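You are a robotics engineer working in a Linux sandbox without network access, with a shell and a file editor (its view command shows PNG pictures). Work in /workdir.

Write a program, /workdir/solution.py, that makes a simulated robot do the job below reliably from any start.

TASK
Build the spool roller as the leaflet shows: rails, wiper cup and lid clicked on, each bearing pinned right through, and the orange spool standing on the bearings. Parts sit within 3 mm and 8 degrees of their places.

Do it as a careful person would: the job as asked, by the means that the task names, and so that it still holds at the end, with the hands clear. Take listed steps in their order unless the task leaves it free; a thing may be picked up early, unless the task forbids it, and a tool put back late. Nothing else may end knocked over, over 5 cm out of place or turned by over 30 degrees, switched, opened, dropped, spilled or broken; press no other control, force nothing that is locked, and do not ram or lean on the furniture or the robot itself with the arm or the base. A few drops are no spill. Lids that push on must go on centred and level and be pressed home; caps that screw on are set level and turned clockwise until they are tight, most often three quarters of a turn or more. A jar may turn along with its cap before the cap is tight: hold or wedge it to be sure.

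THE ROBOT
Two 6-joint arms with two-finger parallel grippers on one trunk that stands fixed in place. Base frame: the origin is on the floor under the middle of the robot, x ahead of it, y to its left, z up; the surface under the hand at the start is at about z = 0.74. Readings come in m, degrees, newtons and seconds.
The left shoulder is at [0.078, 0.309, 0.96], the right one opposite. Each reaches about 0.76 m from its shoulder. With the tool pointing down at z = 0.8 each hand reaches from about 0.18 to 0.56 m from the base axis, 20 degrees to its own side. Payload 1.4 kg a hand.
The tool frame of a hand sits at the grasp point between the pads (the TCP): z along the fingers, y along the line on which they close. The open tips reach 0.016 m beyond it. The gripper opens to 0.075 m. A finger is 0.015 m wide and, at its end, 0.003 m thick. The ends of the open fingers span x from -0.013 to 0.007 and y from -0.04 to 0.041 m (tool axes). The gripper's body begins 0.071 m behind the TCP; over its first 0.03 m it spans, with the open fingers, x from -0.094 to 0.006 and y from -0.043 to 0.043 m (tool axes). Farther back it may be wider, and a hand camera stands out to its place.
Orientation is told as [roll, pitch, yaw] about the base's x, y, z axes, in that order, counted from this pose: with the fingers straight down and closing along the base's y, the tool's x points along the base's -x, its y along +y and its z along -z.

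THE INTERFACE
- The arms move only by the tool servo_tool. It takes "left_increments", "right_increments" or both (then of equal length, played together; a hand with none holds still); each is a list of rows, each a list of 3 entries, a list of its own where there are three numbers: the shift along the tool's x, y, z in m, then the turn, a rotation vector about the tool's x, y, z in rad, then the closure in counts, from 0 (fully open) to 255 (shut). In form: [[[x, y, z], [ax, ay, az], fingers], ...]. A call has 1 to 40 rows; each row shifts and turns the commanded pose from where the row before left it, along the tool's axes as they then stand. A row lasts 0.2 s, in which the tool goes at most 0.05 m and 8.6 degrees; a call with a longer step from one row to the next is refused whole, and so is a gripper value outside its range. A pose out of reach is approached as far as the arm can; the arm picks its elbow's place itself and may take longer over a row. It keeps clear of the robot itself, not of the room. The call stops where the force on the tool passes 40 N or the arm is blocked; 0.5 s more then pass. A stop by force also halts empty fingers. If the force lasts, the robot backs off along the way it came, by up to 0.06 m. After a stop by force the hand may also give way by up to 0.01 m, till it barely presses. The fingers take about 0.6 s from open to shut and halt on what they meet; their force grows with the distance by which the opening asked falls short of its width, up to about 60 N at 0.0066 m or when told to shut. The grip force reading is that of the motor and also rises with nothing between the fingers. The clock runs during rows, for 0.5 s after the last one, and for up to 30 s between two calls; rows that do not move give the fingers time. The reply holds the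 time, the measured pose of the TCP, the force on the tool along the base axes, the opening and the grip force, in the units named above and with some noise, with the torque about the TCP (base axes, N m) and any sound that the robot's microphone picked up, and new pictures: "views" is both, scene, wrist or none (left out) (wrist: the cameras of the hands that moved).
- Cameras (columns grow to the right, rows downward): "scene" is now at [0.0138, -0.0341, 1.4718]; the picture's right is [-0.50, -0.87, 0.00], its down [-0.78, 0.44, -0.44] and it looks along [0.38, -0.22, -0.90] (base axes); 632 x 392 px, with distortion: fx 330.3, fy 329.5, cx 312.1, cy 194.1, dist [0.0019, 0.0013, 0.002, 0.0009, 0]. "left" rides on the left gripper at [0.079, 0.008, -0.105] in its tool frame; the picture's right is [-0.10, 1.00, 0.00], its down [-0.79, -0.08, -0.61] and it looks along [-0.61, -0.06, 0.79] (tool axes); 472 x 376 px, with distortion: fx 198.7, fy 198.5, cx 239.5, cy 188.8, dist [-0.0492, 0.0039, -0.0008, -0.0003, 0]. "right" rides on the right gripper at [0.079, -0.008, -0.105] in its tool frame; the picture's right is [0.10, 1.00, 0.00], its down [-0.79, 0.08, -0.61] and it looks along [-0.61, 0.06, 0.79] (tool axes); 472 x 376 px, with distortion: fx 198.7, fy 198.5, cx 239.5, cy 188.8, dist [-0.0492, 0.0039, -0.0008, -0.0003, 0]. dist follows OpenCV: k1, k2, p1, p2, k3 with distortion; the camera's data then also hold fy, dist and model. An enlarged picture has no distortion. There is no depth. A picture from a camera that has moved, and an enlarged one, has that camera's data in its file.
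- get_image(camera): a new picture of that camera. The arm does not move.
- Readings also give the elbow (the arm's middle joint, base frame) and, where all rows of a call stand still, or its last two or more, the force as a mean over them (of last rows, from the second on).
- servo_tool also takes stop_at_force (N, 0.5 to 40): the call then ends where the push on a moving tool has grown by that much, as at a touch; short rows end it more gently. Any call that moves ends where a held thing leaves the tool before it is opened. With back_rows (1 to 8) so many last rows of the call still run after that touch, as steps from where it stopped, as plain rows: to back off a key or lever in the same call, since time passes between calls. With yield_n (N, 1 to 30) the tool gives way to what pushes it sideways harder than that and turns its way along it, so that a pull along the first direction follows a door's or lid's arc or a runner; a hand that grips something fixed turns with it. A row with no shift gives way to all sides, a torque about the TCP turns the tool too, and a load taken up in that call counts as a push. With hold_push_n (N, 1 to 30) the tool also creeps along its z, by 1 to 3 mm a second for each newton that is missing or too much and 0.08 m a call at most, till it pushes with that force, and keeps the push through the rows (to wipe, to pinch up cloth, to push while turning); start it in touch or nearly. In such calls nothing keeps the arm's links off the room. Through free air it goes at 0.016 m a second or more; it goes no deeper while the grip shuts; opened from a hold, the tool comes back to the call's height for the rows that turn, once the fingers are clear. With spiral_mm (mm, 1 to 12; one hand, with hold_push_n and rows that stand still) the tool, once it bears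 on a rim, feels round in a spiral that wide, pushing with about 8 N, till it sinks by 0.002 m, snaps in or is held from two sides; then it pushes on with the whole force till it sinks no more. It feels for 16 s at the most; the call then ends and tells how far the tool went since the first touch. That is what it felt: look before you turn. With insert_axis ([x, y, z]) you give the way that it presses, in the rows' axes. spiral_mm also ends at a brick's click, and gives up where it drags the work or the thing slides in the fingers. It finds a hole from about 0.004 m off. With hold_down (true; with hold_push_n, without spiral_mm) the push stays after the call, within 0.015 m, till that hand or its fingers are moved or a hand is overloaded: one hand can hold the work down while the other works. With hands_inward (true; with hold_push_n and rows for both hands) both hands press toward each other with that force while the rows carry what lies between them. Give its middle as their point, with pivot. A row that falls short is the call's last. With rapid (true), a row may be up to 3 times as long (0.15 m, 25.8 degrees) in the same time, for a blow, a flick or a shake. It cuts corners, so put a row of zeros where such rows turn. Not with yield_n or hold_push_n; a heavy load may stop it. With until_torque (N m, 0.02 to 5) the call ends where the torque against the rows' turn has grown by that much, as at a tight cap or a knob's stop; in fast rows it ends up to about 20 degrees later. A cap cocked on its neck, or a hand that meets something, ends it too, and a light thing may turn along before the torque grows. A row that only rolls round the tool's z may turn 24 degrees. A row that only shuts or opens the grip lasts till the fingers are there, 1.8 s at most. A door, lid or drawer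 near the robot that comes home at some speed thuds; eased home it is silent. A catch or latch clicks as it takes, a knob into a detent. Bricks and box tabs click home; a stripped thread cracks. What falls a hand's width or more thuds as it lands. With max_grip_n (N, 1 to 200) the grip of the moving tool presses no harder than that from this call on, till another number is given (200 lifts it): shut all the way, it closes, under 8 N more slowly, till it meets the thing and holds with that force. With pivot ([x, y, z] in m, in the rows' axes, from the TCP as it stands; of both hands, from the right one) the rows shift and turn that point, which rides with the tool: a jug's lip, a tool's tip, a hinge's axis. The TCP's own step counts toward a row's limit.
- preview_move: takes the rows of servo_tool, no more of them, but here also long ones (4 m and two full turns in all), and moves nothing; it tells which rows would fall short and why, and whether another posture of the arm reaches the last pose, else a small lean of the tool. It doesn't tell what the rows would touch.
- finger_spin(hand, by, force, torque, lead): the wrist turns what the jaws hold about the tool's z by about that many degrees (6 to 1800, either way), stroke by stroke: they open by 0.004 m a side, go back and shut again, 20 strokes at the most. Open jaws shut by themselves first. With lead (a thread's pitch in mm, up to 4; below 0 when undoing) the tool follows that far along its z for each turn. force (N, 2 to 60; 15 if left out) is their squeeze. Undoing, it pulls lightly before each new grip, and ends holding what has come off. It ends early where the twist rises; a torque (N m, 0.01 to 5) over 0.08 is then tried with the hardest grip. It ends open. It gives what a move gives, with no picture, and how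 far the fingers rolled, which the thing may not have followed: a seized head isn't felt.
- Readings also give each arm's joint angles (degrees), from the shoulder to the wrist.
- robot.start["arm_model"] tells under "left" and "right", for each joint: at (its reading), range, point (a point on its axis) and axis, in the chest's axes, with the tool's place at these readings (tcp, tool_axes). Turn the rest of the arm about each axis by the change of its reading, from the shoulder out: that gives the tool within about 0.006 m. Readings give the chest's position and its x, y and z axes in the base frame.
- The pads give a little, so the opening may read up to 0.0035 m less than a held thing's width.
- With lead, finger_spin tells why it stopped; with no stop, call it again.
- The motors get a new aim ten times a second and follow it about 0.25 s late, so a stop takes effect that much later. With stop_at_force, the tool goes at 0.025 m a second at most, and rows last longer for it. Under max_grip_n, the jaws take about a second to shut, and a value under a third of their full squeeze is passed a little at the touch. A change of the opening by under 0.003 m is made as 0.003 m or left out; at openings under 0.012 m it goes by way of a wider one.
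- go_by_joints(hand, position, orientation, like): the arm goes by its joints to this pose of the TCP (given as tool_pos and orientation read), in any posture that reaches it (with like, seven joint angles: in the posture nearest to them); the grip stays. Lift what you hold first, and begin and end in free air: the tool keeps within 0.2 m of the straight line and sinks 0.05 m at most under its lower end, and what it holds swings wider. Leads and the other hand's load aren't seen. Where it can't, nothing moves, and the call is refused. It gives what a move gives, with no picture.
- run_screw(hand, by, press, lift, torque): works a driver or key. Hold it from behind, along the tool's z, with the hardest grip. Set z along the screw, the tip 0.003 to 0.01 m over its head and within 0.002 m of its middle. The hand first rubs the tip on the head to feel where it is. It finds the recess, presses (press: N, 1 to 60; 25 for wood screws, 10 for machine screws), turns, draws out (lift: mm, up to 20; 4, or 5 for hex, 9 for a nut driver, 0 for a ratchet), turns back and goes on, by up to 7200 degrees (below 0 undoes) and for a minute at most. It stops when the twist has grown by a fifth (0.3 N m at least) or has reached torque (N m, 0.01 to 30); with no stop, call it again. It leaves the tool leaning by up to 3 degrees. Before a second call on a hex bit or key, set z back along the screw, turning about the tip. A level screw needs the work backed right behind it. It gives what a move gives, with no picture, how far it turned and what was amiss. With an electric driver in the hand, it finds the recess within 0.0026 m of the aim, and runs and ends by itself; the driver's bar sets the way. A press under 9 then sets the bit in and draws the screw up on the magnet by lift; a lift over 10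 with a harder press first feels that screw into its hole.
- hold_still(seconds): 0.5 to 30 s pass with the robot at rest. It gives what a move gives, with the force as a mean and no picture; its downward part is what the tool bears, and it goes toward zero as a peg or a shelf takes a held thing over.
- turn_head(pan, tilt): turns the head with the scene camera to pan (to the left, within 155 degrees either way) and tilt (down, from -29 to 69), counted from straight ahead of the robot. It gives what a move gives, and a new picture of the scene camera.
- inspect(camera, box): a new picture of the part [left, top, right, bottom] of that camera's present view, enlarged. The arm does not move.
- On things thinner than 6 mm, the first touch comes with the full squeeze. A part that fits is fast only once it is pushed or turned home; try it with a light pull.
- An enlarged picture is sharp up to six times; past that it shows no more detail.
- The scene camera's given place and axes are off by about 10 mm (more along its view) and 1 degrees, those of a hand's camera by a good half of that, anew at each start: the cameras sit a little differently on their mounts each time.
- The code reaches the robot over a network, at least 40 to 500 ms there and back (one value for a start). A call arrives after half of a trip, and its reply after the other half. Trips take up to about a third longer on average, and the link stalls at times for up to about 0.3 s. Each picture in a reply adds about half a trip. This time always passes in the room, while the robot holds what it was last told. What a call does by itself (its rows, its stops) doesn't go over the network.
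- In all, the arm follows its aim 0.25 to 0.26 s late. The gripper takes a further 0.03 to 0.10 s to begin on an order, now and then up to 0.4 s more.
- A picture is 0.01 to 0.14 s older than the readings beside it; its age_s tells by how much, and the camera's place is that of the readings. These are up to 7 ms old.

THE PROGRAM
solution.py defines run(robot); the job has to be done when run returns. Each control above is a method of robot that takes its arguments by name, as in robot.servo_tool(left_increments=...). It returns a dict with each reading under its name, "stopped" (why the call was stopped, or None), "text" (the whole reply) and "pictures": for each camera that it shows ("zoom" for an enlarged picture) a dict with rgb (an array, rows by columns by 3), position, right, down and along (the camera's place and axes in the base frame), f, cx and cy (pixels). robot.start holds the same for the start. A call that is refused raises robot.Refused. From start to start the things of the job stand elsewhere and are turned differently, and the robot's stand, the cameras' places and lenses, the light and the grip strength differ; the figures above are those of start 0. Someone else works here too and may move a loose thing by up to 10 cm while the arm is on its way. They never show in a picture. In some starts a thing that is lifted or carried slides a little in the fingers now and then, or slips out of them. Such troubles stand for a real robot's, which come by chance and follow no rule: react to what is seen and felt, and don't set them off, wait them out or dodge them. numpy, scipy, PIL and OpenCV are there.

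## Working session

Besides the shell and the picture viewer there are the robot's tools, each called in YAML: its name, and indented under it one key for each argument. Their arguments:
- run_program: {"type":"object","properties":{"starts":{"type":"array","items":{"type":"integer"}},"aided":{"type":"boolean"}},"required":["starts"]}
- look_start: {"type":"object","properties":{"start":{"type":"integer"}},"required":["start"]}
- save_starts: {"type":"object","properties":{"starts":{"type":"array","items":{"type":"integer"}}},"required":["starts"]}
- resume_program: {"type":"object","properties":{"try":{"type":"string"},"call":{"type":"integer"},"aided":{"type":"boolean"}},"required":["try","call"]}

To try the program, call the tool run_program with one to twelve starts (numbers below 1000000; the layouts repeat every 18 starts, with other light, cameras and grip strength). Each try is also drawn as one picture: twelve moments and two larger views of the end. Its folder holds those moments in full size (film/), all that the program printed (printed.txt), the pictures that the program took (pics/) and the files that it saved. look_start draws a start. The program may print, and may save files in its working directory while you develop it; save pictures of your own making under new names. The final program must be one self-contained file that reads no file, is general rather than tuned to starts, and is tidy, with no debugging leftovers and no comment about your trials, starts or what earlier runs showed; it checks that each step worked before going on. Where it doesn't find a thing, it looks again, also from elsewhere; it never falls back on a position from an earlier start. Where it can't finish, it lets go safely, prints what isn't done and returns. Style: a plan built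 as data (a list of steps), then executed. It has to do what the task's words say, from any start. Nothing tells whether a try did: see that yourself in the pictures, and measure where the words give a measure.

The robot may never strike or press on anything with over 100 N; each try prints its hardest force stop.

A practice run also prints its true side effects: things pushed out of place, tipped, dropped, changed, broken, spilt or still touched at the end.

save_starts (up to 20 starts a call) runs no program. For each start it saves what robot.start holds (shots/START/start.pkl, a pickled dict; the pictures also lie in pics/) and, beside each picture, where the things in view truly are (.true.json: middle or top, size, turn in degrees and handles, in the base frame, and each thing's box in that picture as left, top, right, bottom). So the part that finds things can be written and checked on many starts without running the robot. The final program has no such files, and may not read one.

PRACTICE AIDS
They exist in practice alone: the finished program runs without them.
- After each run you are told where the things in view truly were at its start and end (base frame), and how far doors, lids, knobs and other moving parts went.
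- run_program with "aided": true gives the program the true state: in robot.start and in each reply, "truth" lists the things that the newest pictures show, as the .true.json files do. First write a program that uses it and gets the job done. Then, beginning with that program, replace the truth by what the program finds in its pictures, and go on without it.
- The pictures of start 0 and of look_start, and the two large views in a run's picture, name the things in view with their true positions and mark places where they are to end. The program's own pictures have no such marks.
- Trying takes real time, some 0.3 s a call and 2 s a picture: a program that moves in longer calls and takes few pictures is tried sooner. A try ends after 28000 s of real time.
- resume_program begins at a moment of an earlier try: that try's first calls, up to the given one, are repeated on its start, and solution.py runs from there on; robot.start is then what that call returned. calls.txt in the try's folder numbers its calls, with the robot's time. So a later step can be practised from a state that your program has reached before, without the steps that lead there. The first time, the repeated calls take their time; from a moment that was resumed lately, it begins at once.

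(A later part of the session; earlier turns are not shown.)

```bash
cd /workdir && wc -l src/*.py && cat src/p1*.py src/p2*.py
```

```text
   43 src/dbg.py
  292 src/p1_geom.py
  277 src/p2_vision.py
  311 src/p3_arm.py
  165 src/p4_parts.py
  163 src/p5_survey.py
  203 src/p6_reach.py
  436 src/p7_job.py
 1890 total
"""Builds the spool roller of the leaflet.

The head camera finds the parts, the ruled mat calibrates the arms, and edge models of the parts
are fitted to the hand cameras' pictures before every grip and every fit. PLAN lists the steps.
Lengths are in metres, except where shapes and offsets are written down, which is in millimetres.
"""
from dataclasses import dataclass, replace
from functools import lru_cache
from itertools import product

import cv2
import numpy as np
from scipy import ndimage
from scipy.sparse.csgraph import dijkstra
from scipy.spatial import ConvexHull, KDTree
from scipy.spatial.transform import Rotation

MM = 0.001
TABLE = 0.74
EX, EY, EZ = np.eye(3)


class Trouble(Exception):
    """An attempt that did not work out."""


# ---------------------------------------------------------------- poses

def unit(v):
    v = np.asarray(v, float)
    return v / np.maximum(np.linalg.norm(v, axis=-1, keepdims=True), 1e-12)


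def pose(R=np.eye(3), p=(0, 0, 0)):
    R, p = np.asarray(R, float), np.asarray(p, float)
    T = np.zeros(np.broadcast_shapes(R.shape[:-2], p.shape[:-1]) + (4, 4))
    T[..., :3, :3], T[..., :3, 3], T[..., 3, 3] = R, p, 1
    return T


def spin(vector):
    """Rotation matrices of rotation vectors."""
    vector = np.asarray(vector, float)
    return Rotation.from_rotvec(vector.reshape(-1, 3)).as_matrix().reshape(vector.shape + (3,))


def turn(axis, degrees):
    return pose(spin(np.radians(degrees)[..., None] * np.asarray(axis)))


def shift(x=0, y=0, z=0):
    return pose(p=np.array([x, y, z]) * MM)


def moved(T, offset):
    return pose(p=offset) @ T


def twist(x):
    """The pose of six numbers: a shift and a rotation vector."""
    return pose(spin(x[..., 3:]), x[..., :3])


def untwist(T):
    turns = Rotation.from_matrix(T[..., :3, :3].reshape(-1, 3, 3)).as_rotvec()
    return np.concatenate([T[..., :3, 3], turns.reshape(T.shape[:-2] + (3,))], -1)


def inv(T):
    return np.linalg.inv(T)


def apply(T, points):
    return np.asarray(points) @ np.swapaxes(T[..., :3, :3], -1, -2) + T[..., None, :3, 3].reshape(
        T.shape[:-2] + (1,) * (np.ndim(points) > 1) + (3,))


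def angle(a, b):
    return np.degrees(np.arccos(np.clip((unit(a) * unit(b)).sum(-1), -1, 1)))


def is_near(A, B, millimetres, degrees):
    return np.abs(untwist(inv(A) @ B) / spread(millimetres, degrees)).max() < 1


def spread(millimetres, degrees):
    """Standard deviations of a pose, along and about three axes."""
    return np.r_[np.ones(3) * millimetres * MM, np.radians(np.ones(3) * degrees)]


# ---------------------------------------------------------------- shapes

def circle(centre, axis, radius, count):
    u = unit(np.cross(axis, EX if abs(axis[0]) < 0.7 else EY))
    t = np.linspace(0, 2 * np.pi, count, endpoint=False)[:, None]
    return np.asarray(centre) + radius * (np.cos(t) * u + np.sin(t) * np.cross(axis, u))


class Shape:
    """Edges to look for in pictures, and convex solids that hide things and can be bumped into."""

    def __init__(self):
        self.points, self.tangents, self.skin = np.zeros((3, 0, 3))
        self.tubes, self.solids, self.hulls = [], [], []

    def path(self, corners, closed=False):
        corners = np.array(corners, float)
        for a, b in list(zip(corners, np.roll(corners, -1, 0)))[:None if closed else -1]:
            count = max(1, round(np.linalg.norm(b - a) / 0.7))
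            t = (np.arange(count)[:, None] + 0.5) / count
            self.points = np.vstack([self.points, (a + t * (b - a)) * MM])
            self.tangents = np.vstack([self.tangents, np.tile(unit(b - a), (count, 1))])
        return self

    def ring(self, centre, axis, radius):
        points = circle(centre, axis, radius, round(9 * radius))
        self.points = np.vstack([self.points, points * MM])
        self.tangents = np.vstack([self.tangents, unit(np.cross(axis, points - centre))])
        return self

    def solid(self, corners, spacing=6):
        corners = np.array(corners, float) * MM
        hull = ConvexHull(corners)
        self.solids.append(hull.equations[np.unique(hull.equations.round(6), axis=0, return_index=True)[1]])
        self.hulls.append(corners[hull.vertices])
        skin = [corners[hull.vertices]]
        for face in corners[hull.simplices]:
            n = int(np.ptp(face, axis=0).max() / (0.7 * spacing * MM)) + 1
            skin.append(np.array([(i, j, n - i - j) for i in range(n + 1) for j in range(n + 1 - i)]) @ face / n)
        skin = np.vstack(skin)
        sparse = np.unique(np.round(skin / (spacing * MM)), axis=0, return_index=True)[1]
        self.skin = np.vstack([self.skin, skin[np.union1d(sparse, np.arange(len(hull.vertices)))]])
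        return self

    def box(self, xs, ys, zs, spacing=6):
        return self.solid(list(product(xs, ys, zs)), spacing)

    def prism(self, outline, offset):
        a = np.array(outline, float)
        self.path(a, True).path(a + offset, True)
        for corner in a:
            self.path([corner, corner + offset])
        return self.solid([*a, *(a + offset)])

    def lathe(self, profile, rings=(), origin=(0, 0, 0)):
        """A convex body turned about z from (height, radius) pairs; rings tells which of them show."""
        centres = [np.add(origin, h * EZ) for h, _ in profile]
        radii = [r for _, r in profile]
        for k in range(len(profile) - 1):
            self.tubes.append((centres[k] * MM, centres[k + 1] * MM, radii[k] * MM, radii[k + 1] * MM))
        for k in rings:
            self.ring(centres[k], EZ, radii[k])
        return self.solid(np.vstack([circle(c, EZ, r, 24) for c, r in zip(centres, radii)]))

    def edges(self, eye):
        """Points and tangents of all edges, with the outlines of round bodies as seen from the eye."""
        points, tangents = [self.points], [self.tangents]
        for a, b, r0, r1 in self.tubes:
            out = (eye - a) * (1, 1, 0)
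            facing = (r0 + (r1 - r0) * (eye - a)[2] / (b - a)[2]) / max(np.linalg.norm(out), 1e-9)
            count = max(1, round(abs(b - a)[2] / (0.7 * MM)))
            t = (np.arange(count)[:, None] + 0.5) / count
            for side in (-1, 1) if abs(facing) < 1 else ():
                n = facing * unit(out) + side * np.sqrt(1 - facing ** 2) * np.cross(EZ, unit(out))
                line = b - a + (r1 - r0) * n
                points.append(a + r0 * n + t * line)
                tangents.append(np.tile(unit(line), (count, 1)))
        return np.vstack(points), np.vstack(tangents)

    def hides(self, points, eye, grow):
        hidden = np.zeros(len(points), bool)
        for planes in self.solids:
            height = points @ planes[:, :3].T + planes[:, 3] - grow
            rate = (eye - points) @ planes[:, :3].T
            t = -height / np.where(np.abs(rate) < 1e-12, 1e-12, rate)
            hidden |= (np.where(rate < 0, t, 0).max(1, initial=0) < np.where(rate >= 0, t, 1).min(1, initial=1))
        return hidden

    def distance(self, points):
        """The least distance of the points from the solids, if under 30 mm; below zero inside."""
        least = 30 * MM
        for planes, hull in zip(self.solids, self.hulls):
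            near = points[((points > hull.min(0) - least) & (points < hull.max(0) + least)).all(1)] \
                if least > 0 else points[((points > hull.min(0)) & (points < hull.max(0))).all(1)]
            if len(near):
                least = min(least, (near @ planes[:, :3].T + planes[:, 3]).max(1).min())
        return least


def base_shape():
    s = Shape().prism([(91, 27, 0), (82, 36, 0), (-82, 36, 0), (-91, 27, 0),
                       (-91, -27, 0), (-82, -36, 0), (82, -36, 0), (91, -27, 0)], (0, 0, 11.7))
    for x, y in product((8, 38), (-20.5, 20.5)):
        s.lathe([(0, 4), (7, 4), (9, 2.75)], (0, 2), (x, y, 11.7))
    square = np.array([(1, 1, 0), (-1, 1, 0), (-1, -1, 0), (1, -1, 0)])
    foot, top = 5 * square + (-71, 0, 11.7), 3.5 * square + (-71, 0, 20.7)
    return s.prism(foot, (0, 0, 7)).path(top, True).solid([*(foot + (0, 0, 7)), *top])


def rail_shape():
    s = Shape()

    def outline(y):
        return [(-62, y, 0), (-62, y, 22), (-51, y, 35.5), (51, y, 35.5), (62, y, 22), (62, y, 0)]

    for side in (-1, 1):
        outer, inner = side * 10.25, side * 5.15
        s.path(outline(outer), True).path(outline(inner)[1:5]).solid(outline(outer) + outline(inner))
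        for end in (-1, 1):
            s.path([(end * 51, inner, 35.5), (end * 51, outer, 35.5)])
            s.ring((end * 42, outer, 27), EY, 5).ring((end * 42, inner, 27), EY, 5)
        s.path([(side * 62, -10.25, 0), (side * 62, 10.25, 0)])
        s.path([(side * 62, -10.25, 22), (side * 62, 10.25, 22)])
        s.path([(side * 57.6, -5.15, 22), (side * 57.6, 5.15, 22)])
        s.box((side * 57.6, side * 62), (-10.25, 10.25), (0, 22))
    return s.box((-26.3, 26.3), (-10.25, 10.25), (0, 21)).box((-62, 62), (-10.25, 10.25), (0, 11.3))


def bearing_shape():
    s = Shape().lathe([(-4.5, 15), (4.5, 15)], (0, 1))
    for z, radius in product((-4.5, 4.5), (5.1, 7.5, 12.7)):
        s.ring((0, 0, z), EZ, radius)
    return s


def pin_shape():
    return Shape().lathe([(-12, 7), (-11, 8), (0, 8)], (0, 2)).lathe([(0, 4.8), (20.5, 4.8), (23, 3.2)], (1, 2))


def cup_shape():
    s = Shape().lathe([(0, 14.75), (21.5, 14.75)], (0, 1)).lathe([(21.5, 12.05), (27, 12.05), (28, 11.25)], (0, 1, 2))
    return s.ring((0, 0, 28), EZ, 10)


def socket_shape():
    """The underside of the cup."""
    square = [(x * 5.15, y * 5.15, 0) for x, y in ((1, 1), (-1, 1), (-1, -1), (1, -1))]
    return Shape().path(square, True)


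def plug_shape():
    return Shape().lathe([(-13, 8.4), (-12, 9.45), (12, 9.45), (13, 8.4)], (0, 3))


def lid_shape():
    return Shape().lathe([(0, 14.75), (20, 14.75)], (0, 1)).lathe([(20, 3), (24, 3)], (1,)).ring((0, 0, 0), EZ, 12.3)


def spool_shape():
    s = Shape().lathe([(-19, 52.5), (19, 52.5)], (0, 1))
    for side in (-1, 1):
        s.lathe([(side * 19, 70), (side * 22, 70)], (0, 1))
        s.ring((0, 0, side * 22), EZ, 62).ring((0, 0, side * 22), EZ, 28.5)
    return s


def leaflet_shape():
    return Shape().prism([(0, -210, 0), (0, 210, 0), (148.5, 210, 257), (148.5, -210, 257)], (3, 0, 0))
< truncated lines 301-330 >
...0), (-30, 30), (-260, -100), 22).box((-140, -40), (-40, 40), (-240, -170), 30)
        s.box((-10, 80), (-14, 14), (-134, -120), 18).box((75, 110), (-22, 22), (-140, -103), 14)
    return s


# ---------------------------------------------------------------- pictures

def camera_pose(picture):
    u, _, v = np.linalg.svd(np.array([picture["right"], picture["down"], picture["along"]]).T)
    return pose(u @ v, picture["position"])


def picture_box(picture, direction, zoom):
    """The box of a camera's view that is centred on a direction in the camera's frame."""
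    size = np.array(picture["rgb"].shape[1::-1], float)
    slope = direction[:2] / max(direction[2], 1e-3)
    slope = slope * (1 + picture["dist"][0] * min(slope @ slope, 2))
    half = size / zoom / 2
    middle = np.clip((picture["cx"], picture["cy"]) + picture["f"] * slope, half, size - half)
    return [*(middle - half).tolist(), *(middle + half).tolist()]


def sample(image, pixels):
    flat = pixels.reshape(-1, 2).astype(np.float32)
    rows = np.pad(flat, ((0, 1000 - len(flat) % 1000), (0, 0))).reshape(-1, 1000, 2)
    values = cv2.remap(image, rows[..., 0], rows[..., 1], cv2.INTER_LINEAR, borderMode=cv2.BORDER_REPLICATE)
    return values.reshape((-1,) + image.shape[2:])[:len(flat)].reshape(pixels.shape[:-1] + image.shape[2:])


def blur(image, sigma):
    return cv2.GaussianBlur(image.astype(np.float32), (0, 0), sigma)


class View:
    """A picture without distortion, and the pose T of its camera."""

    def __init__(self, picture):
        self.rgb, self.f, self.centre = picture["rgb"], picture["f"], np.array([picture["cx"], picture["cy"]])
        self.size = np.array(self.rgb.shape[1::-1])
        self.T = camera_pose(picture)
        self.soft = blur(self.rgb, 0.7)
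        r, g, b = np.moveaxis(blur(self.rgb, 1.5) + 4, 2, 0)
        self.mat = (g > 1.12 * r) & (g > 0.98 * b) & (b > 0.9 * r)
        self.tensors = {}

    @property
    def eye(self):
        return self.T[:3, 3]

    def pixels(self, points):
        local = (points - self.eye) @ self.T[:3, :3]
        return self.centre + self.f * local[..., :2] / np.maximum(local[..., 2:], 1e-3)

    def rays(self, pixels):
        slopes = (np.asarray(pixels, float) - self.centre) / self.f
        return np.concatenate([slopes, np.ones(slopes.shape[:-1] + (1,))], -1) @ self.T[:3, :3].T

    def ground(self, pixels, height=0.0):
        rays = self.rays(pixels)
        return self.eye + rays * (TABLE + height - self.eye[2]) / np.minimum(rays[..., 2:], -1e-3)

    def shows(self, points, border=4):
        pixels = self.pixels(points)
        return ((pixels > border) & (pixels < self.size - 1 - border)).all(-1)

    def tensor(self, sigma):
        """Products of the relative colour gradients, with the mat's own lines left out."""
        if sigma not in self.tensors:
            image = blur(self.rgb, sigma)
            gy, gx = np.gradient(image, axis=(0, 1)) / (image.mean(2, keepdims=True) + 30) * 2.5 * sigma
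            products = np.dstack([(gx * gx).sum(2), (gx * gy).sum(2), (gy * gy).sum(2)])
            products[ndimage.binary_erosion(self.mat, iterations=int(sigma) + 2, border_value=1)] = 0
            self.tensors[sigma] = products.astype(np.float32)
        return self.tensors[sigma]


# ---------------------------------------------------------------- the ruled mat

CELL = 0.02
BOLD_EVERY = 5


def line_points(view, sigma):
    """Pixels on the middle of the mat's lines, with their normals and strengths."""
    grey = np.log(view.rgb.astype(np.float32).mean(2) + 8)
    gx, gy, xx, yy, xy = (ndimage.gaussian_filter(grey, sigma, order=order)
                          for order in ((0, 1), (1, 0), (0, 2), (2, 0), (1, 1)))
    bend = (xx + yy) / 2 - np.hypot((xx - yy) / 2, xy)
    heading = 0.5 * np.arctan2(2 * xy, xx - yy) + np.pi / 2
    normal = np.dstack([np.cos(heading), np.sin(heading)])
    step = normal * (-(gx * normal[..., 0] + gy * normal[..., 1]) / np.minimum(bend, -1e-9))[..., None]
    on_mat = ndimage.binary_erosion(ndimage.binary_closing(view.mat, iterations=2), iterations=2)
    found = on_mat & (bend * sigma ** 2 < -0.012) & (np.abs(step) < 0.55).all(2)
    return np.argwhere(found)[:, ::-1] + step[found], normal[found], -bend[found]


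def straight_pieces(view, pixels, normals, sigma):
    """Groups line points into straight pieces: the axis each point's line crosses (or -1), and the pieces."""
    local = np.c_[(pixels - view.centre) / view.f, np.ones(len(pixels))]
    planes = unit(np.cross(local, np.c_[-normals[:, 1], normals[:, 0], 0 * normals[:, 0]])) @ view.T[:3, :3].T
    usable = (np.abs(planes[:, :2]).min(1) < 0.25) & (unit(view.rays(pixels))[:, 2] < -0.3)
    crosses, pieces = np.full(len(pixels), -1), []
    for axis in (0, 1):
        chosen = np.nonzero(usable & (np.abs(planes[:, :2]).argmax(1) == axis))[0]
        where = tuple(np.round(pixels[chosen]).astype(int).clip(0, view.size - 1).T[::-1])
        mask = np.zeros(view.rgb.shape[:2], np.uint8)
        mask[where] = 1
        labels = cv2.connectedComponents(cv2.dilate(mask, np.ones((2, 2))))[1][where]
        for label in np.nonzero(np.bincount(labels) >= 7)[0]:
            members = chosen[labels == label]
            middle = local[members].mean(0)
            _, sizes, directions = np.linalg.svd(local[members] - middle, full_matrices=False)
            if sizes[1] * view.f / np.sqrt(len(members)) < 0.5 * sigma:
                pieces.append((*unit(np.cross(middle, directions[0])), 1 - axis, 0.5 / (sizes[0] * view.f) + 0.003))
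                crosses[members] = axis
    return crosses, np.array(pieces).reshape(-1, 5)


def locate_on_mat(view, origin, doubt):
    """The camera's pose from the mat's lines, or None. Bold lines cross at the origin; doubt is
    how far off view.T may be."""
    height = view.eye[2] - TABLE
    sigma = float(np.clip(0.35 * MM * view.f / (1.4 * height), 1, 2))
    pixels, normals, strengths = line_points(view, sigma)
    crosses, pieces = straight_pieces(view, pixels, normals, sigma)
    if min(np.sum(pieces[:, 3] == axis) for axis in (0, 1)) < 8:
        return None
    R, runs, noise = view.T[:3, :3], np.eye(3)[pieces[:, 3].astype(int)], pieces[:, 4]
    for scale in (0.2, 0.1, 0.05, 0.03, 0.02, 0.01, 0.005, 0.005):
        planes = pieces[:, :3] @ R.T
        errors, J = (planes * runs).sum(1), np.cross(planes, runs)
        weights = 1 / noise ** 2 / (1 + (errors / (scale + noise)) ** 2) ** 2
        R = spin(-np.linalg.solve(J.T * weights @ J + 400 * np.eye(3), J.T * weights @ errors)) @ R
    used = crosses >= 0
    local, strengths = view.rays(pixels[used]) @ view.T[:3, :3], strengths[used]
    crosses = crosses[used]
    across, rays = np.eye(3)[crosses], local @ R.T
    heights = height + np.linspace(-1, 1, 161) * min(0.2 * height, 3 * doubt)
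    waves = np.exp(2j * np.pi * heights[:, None] * (rays * across).sum(1) / -rays[:, 2] / CELL) * unit(rays)[:, 2] ** 4
    waves = waves @ across[:, :2]
    best = np.abs(waves).sum(1).argmax()
    eye = np.r_[origin - np.angle(waves[best]) * CELL / 2 / np.pi, TABLE + heights[best]]
    eye[:2] += CELL * np.round((view.eye[:2] - eye[:2]) / CELL)
    for scale in sigma * np.array([3, 2, 1.5, 1, 0.7, 0.5, 0.4, 0.4, 0.4]):
        rays = local @ R.T
        depth = (TABLE - eye[2]) / rays[:, 2]
        line = ((eye + rays * depth[:, None] - np.r_[origin, 0]) * across).sum(1) / CELL
        slope = across - np.outer((rays * across).sum(1) / rays[:, 2], EZ)
        gain = view.f / depth / np.linalg.norm((slope @ R)[:, :2], axis=1)
        errors = (line - np.round(line)) * CELL * gain
        J = np.c_[slope, np.cross(rays * depth[:, None], slope)] * gain[:, None]
        weights = (gain * CELL > 5 * sigma) / (1 + (errors / scale) ** 2) ** 2
        normal = J.T * weights @ J + np.eye(6)
        step = -np.linalg.solve(normal, J.T * weights @ errors)
        eye, R = eye + step[:3], spin(step[3:]) @ R
    good = np.abs(errors) < 0.6 * sigma
    log("   mat", len(pieces), "inl %.2f" % good.mean(), "sd", np.sqrt(np.diag(inv(normal))[:3]) / MM, "d", (eye - view.eye) / MM)  #D
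    if good.mean() < 0.7 or np.sqrt(np.diag(inv(normal))[:3]).max() > 1.2 * MM + 0.002 * height:
        return None
    steps = np.arange(-2, 3)
    for axis in (0, 1):
        lines = [strengths[good & (crosses == axis) & ((np.round(line) + k) % BOLD_EVERY == 0)] for k in steps]
        bold = np.array([np.median(s) if len(s) > 15 else np.nan for s in lines])
        evidence = np.nan_to_num(np.clip(15 * (bold / np.median(strengths[crosses == axis]) - 1.3), -5, 8))
        eye[axis] += CELL * steps[np.argmax(evidence - 0.5 * ((eye[axis] + CELL * steps - view.eye[axis]) / doubt) ** 2)]
        log("   bold", evidence.round(1))  #D
    return pose(R, eye)


# ---------------------------------------------------------------- fitting shapes to edges

def visible_edges(view, bodies, others, spacing=3):
    """Points and tangents on the edges of bodies (shape and pose each) that the view shows."""
    found = []
    for k, (shape, T) in enumerate(bodies):
        eye = apply(inv(T), view.eye)
        stride = max(1, round(spacing * np.linalg.norm(eye) / view.f / (0.7 * MM)))
        points, tangents = (a[::stride] for a in shape.edges(eye))
        seen = view.shows(apply(T, points))
        seen[seen] = ~shape.hides(points[seen], eye, -0.15 * MM)
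        points = apply(T, points)
        for other, place in [*bodies[:k], *bodies[k + 1:]]:
            seen[seen] = ~other.hides(apply(inv(place), points[seen]), apply(inv(place), view.eye), -0.15 * MM)
        for other, place in others:
            seen[seen] = ~other.hides(apply(inv(place), points[seen]), apply(inv(place), view.eye), 0.4 * MM)
        found.append(np.c_[points, tangents @ T[:3, :3].T][seen])
    return np.hsplit(np.vstack(found), 2)


def edge_pixels(view, points, tangents):
    pixels = view.pixels(points)
    along = unit(view.pixels(points + 1e-4 * tangents) - pixels)
    return pixels, along[..., ::-1] * (-1, 1)


def nearest_edges(view, pixels, normals, radius):
    """For each pixel, the way along its normal to the likeliest edge, and how clear that edge is."""
    offsets = np.arange(-radius - 1.5, radius + 1.6, 0.5)
    along = normals[:, ::-1] * (1, -1)
    profile = sum(sample(view.soft, (pixels + k * along)[:, None] + offsets[:, None] * normals[:, None])
                  for k in (-1.5, 0, 1.5)) / 3
    rise = np.linalg.norm(profile[:, 4:] - profile[:, :-4], axis=2)
    peak = (rise[:, 1:-1] >= rise[:, :-2]) & (rise[:, 1:-1] > rise[:, 2:])
    contrast = peak * rise[:, 1:-1] / (profile[:, 3:-3].mean(2) + 30)
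    offsets = offsets[3:-3]
    best = (np.minimum(contrast, 0.35) * np.exp(-0.5 * (offsets / (0.6 * radius)) ** 2)).argmax(1)
    rows = np.arange(len(pixels))
    a, b, c = (rise[rows, best + k] for k in range(3))
    return (offsets[best] + 0.25 * (a - c) / np.minimum(a - 2 * b + c, -1e-6),
            np.clip((contrast[rows, best] - 0.04) / 0.12, 0, 1))


def edge_support(view, points, tangents, sigma):
    """How well the picture's edges run along the given ones, from 0 to 1 (for many poses at once)."""
    pixels, normals = edge_pixels(view, points, tangents)
    xx, xy, yy = np.moveaxis(sample(view.tensor(sigma), pixels), -1, 0)
    nx, ny = np.moveaxis(normals, -1, 0)
    across = np.maximum(xx * nx * nx + 2 * xy * nx * ny + yy * ny * ny, 0)
    strength = np.maximum(np.sqrt(across) - 1.5 * np.sqrt(np.maximum(xx + yy - across, 0)), 0)
    return (strength / (strength + 0.08) * view.shows(points, 0)).mean(-1)


@dataclass
class Fit:
    change: np.ndarray      # carries the poses that were assumed to the poses that are seen
    match: float            # the share of the edge points that lie on an edge
    count: int              # the number of edge points in view
    surprise: float         # the squared size of the change, in standard deviations


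def refine(view, bodies, others, frame, doubt, x, radii):
    """Pulls the bodies onto the picture's edges, starting from the twist x in the frame."""
    back, match, points = inv(frame), 0.0, []
    for radius in radii:
        change = frame @ twist(x) @ back
        points, tangents = visible_edges(view, [(s, change @ T) for s, T in bodies], others)
        if len(points) < 10:
            break
        pixels, normals = edge_pixels(view, points, tangents)
        offsets, clarity = nearest_edges(view, pixels, normals, radius)
        goal, local = (pixels * normals).sum(1) + offsets, apply(back @ inv(change), points)
        for scale in radius / np.array([2, 3, 4]):
            errors = (view.pixels(apply(frame @ twist(x + 1e-5 * np.eye(7, 6, -1)), local)) * normals).sum(2) - goal
            errors, J = errors[0], (errors[1:] - errors[0]).T / 1e-5
            weights = 0.4 * clarity / (1 + (errors / scale) ** 2) ** 2 / max(scale, 1) ** 2
            x = x - np.linalg.solve(J.T * weights @ J + np.diag(doubt ** -2), J.T * weights @ errors + x / doubt ** 2)
        match = float(np.mean((clarity > 0.15) * np.exp(-0.5 * (errors / 0.8) ** 2)))
    return Fit(frame @ twist(x) @ back, match, len(points), float(np.sum((x / doubt) ** 2)))


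def fit(view, bodies, others, frame, doubt, seeds=4):
    """Fits bodies that move as one, and may be off by the standard deviations in doubt along and about
    the frame's axes. Many poses are scored first, and the best are refined."""
    points, tangents = visible_edges(view, bodies, others)
    if len(points) < 10:
        return Fit(np.eye(4), 0.0, len(points), 0.0)
    some = slice(None, None, 1 + len(points) // 120)
    points, tangents = apply(inv(frame), points[some]), tangents[some] @ frame[:3, :3]
    random = np.random.default_rng(0)
    guesses, width = np.zeros((1, 6)), 1.3
    unmoved = view.pixels(apply(frame, points))
    for _ in range(3):
        x = np.vstack([guesses, guesses[random.integers(len(guesses), size=900)]
                       + width * doubt * random.normal(size=(900, 6))])
        places = frame @ twist(x)
        placed = apply(places, points)
        pixels = view.pixels(placed)
        sigma = int(np.clip(np.median(np.abs(pixels - unmoved)) * width / 6, 1, 4))
        score = edge_support(view, placed, tangents @ np.swapaxes(places[:, :3, :3], 1, 2), sigma)
        score -= 0.003 * ((x / doubt) ** 2).sum(1)
        kept = []
        for k in np.argsort(-score)[:200]:
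            if len(kept) < 2 * seeds and all(np.abs(pixels[k] - pixels[j]).mean() > 1.2 * sigma for j in kept):
                kept.append(k)
        guesses, width = x[kept], width / 2.8
    fits = [refine(view, bodies, others, frame, doubt, x, (4, 3)) for x in [np.zeros(6), *guesses[:seeds]]]
    best = max(fits, key=lambda f: f.match - 0.003 * f.surprise)
    best = refine(view, bodies, others, frame, doubt, untwist(inv(frame) @ best.change @ frame), (3, 2, 2))
    show_fit(view, bodies, others, frame, best)  #D
    return best
```

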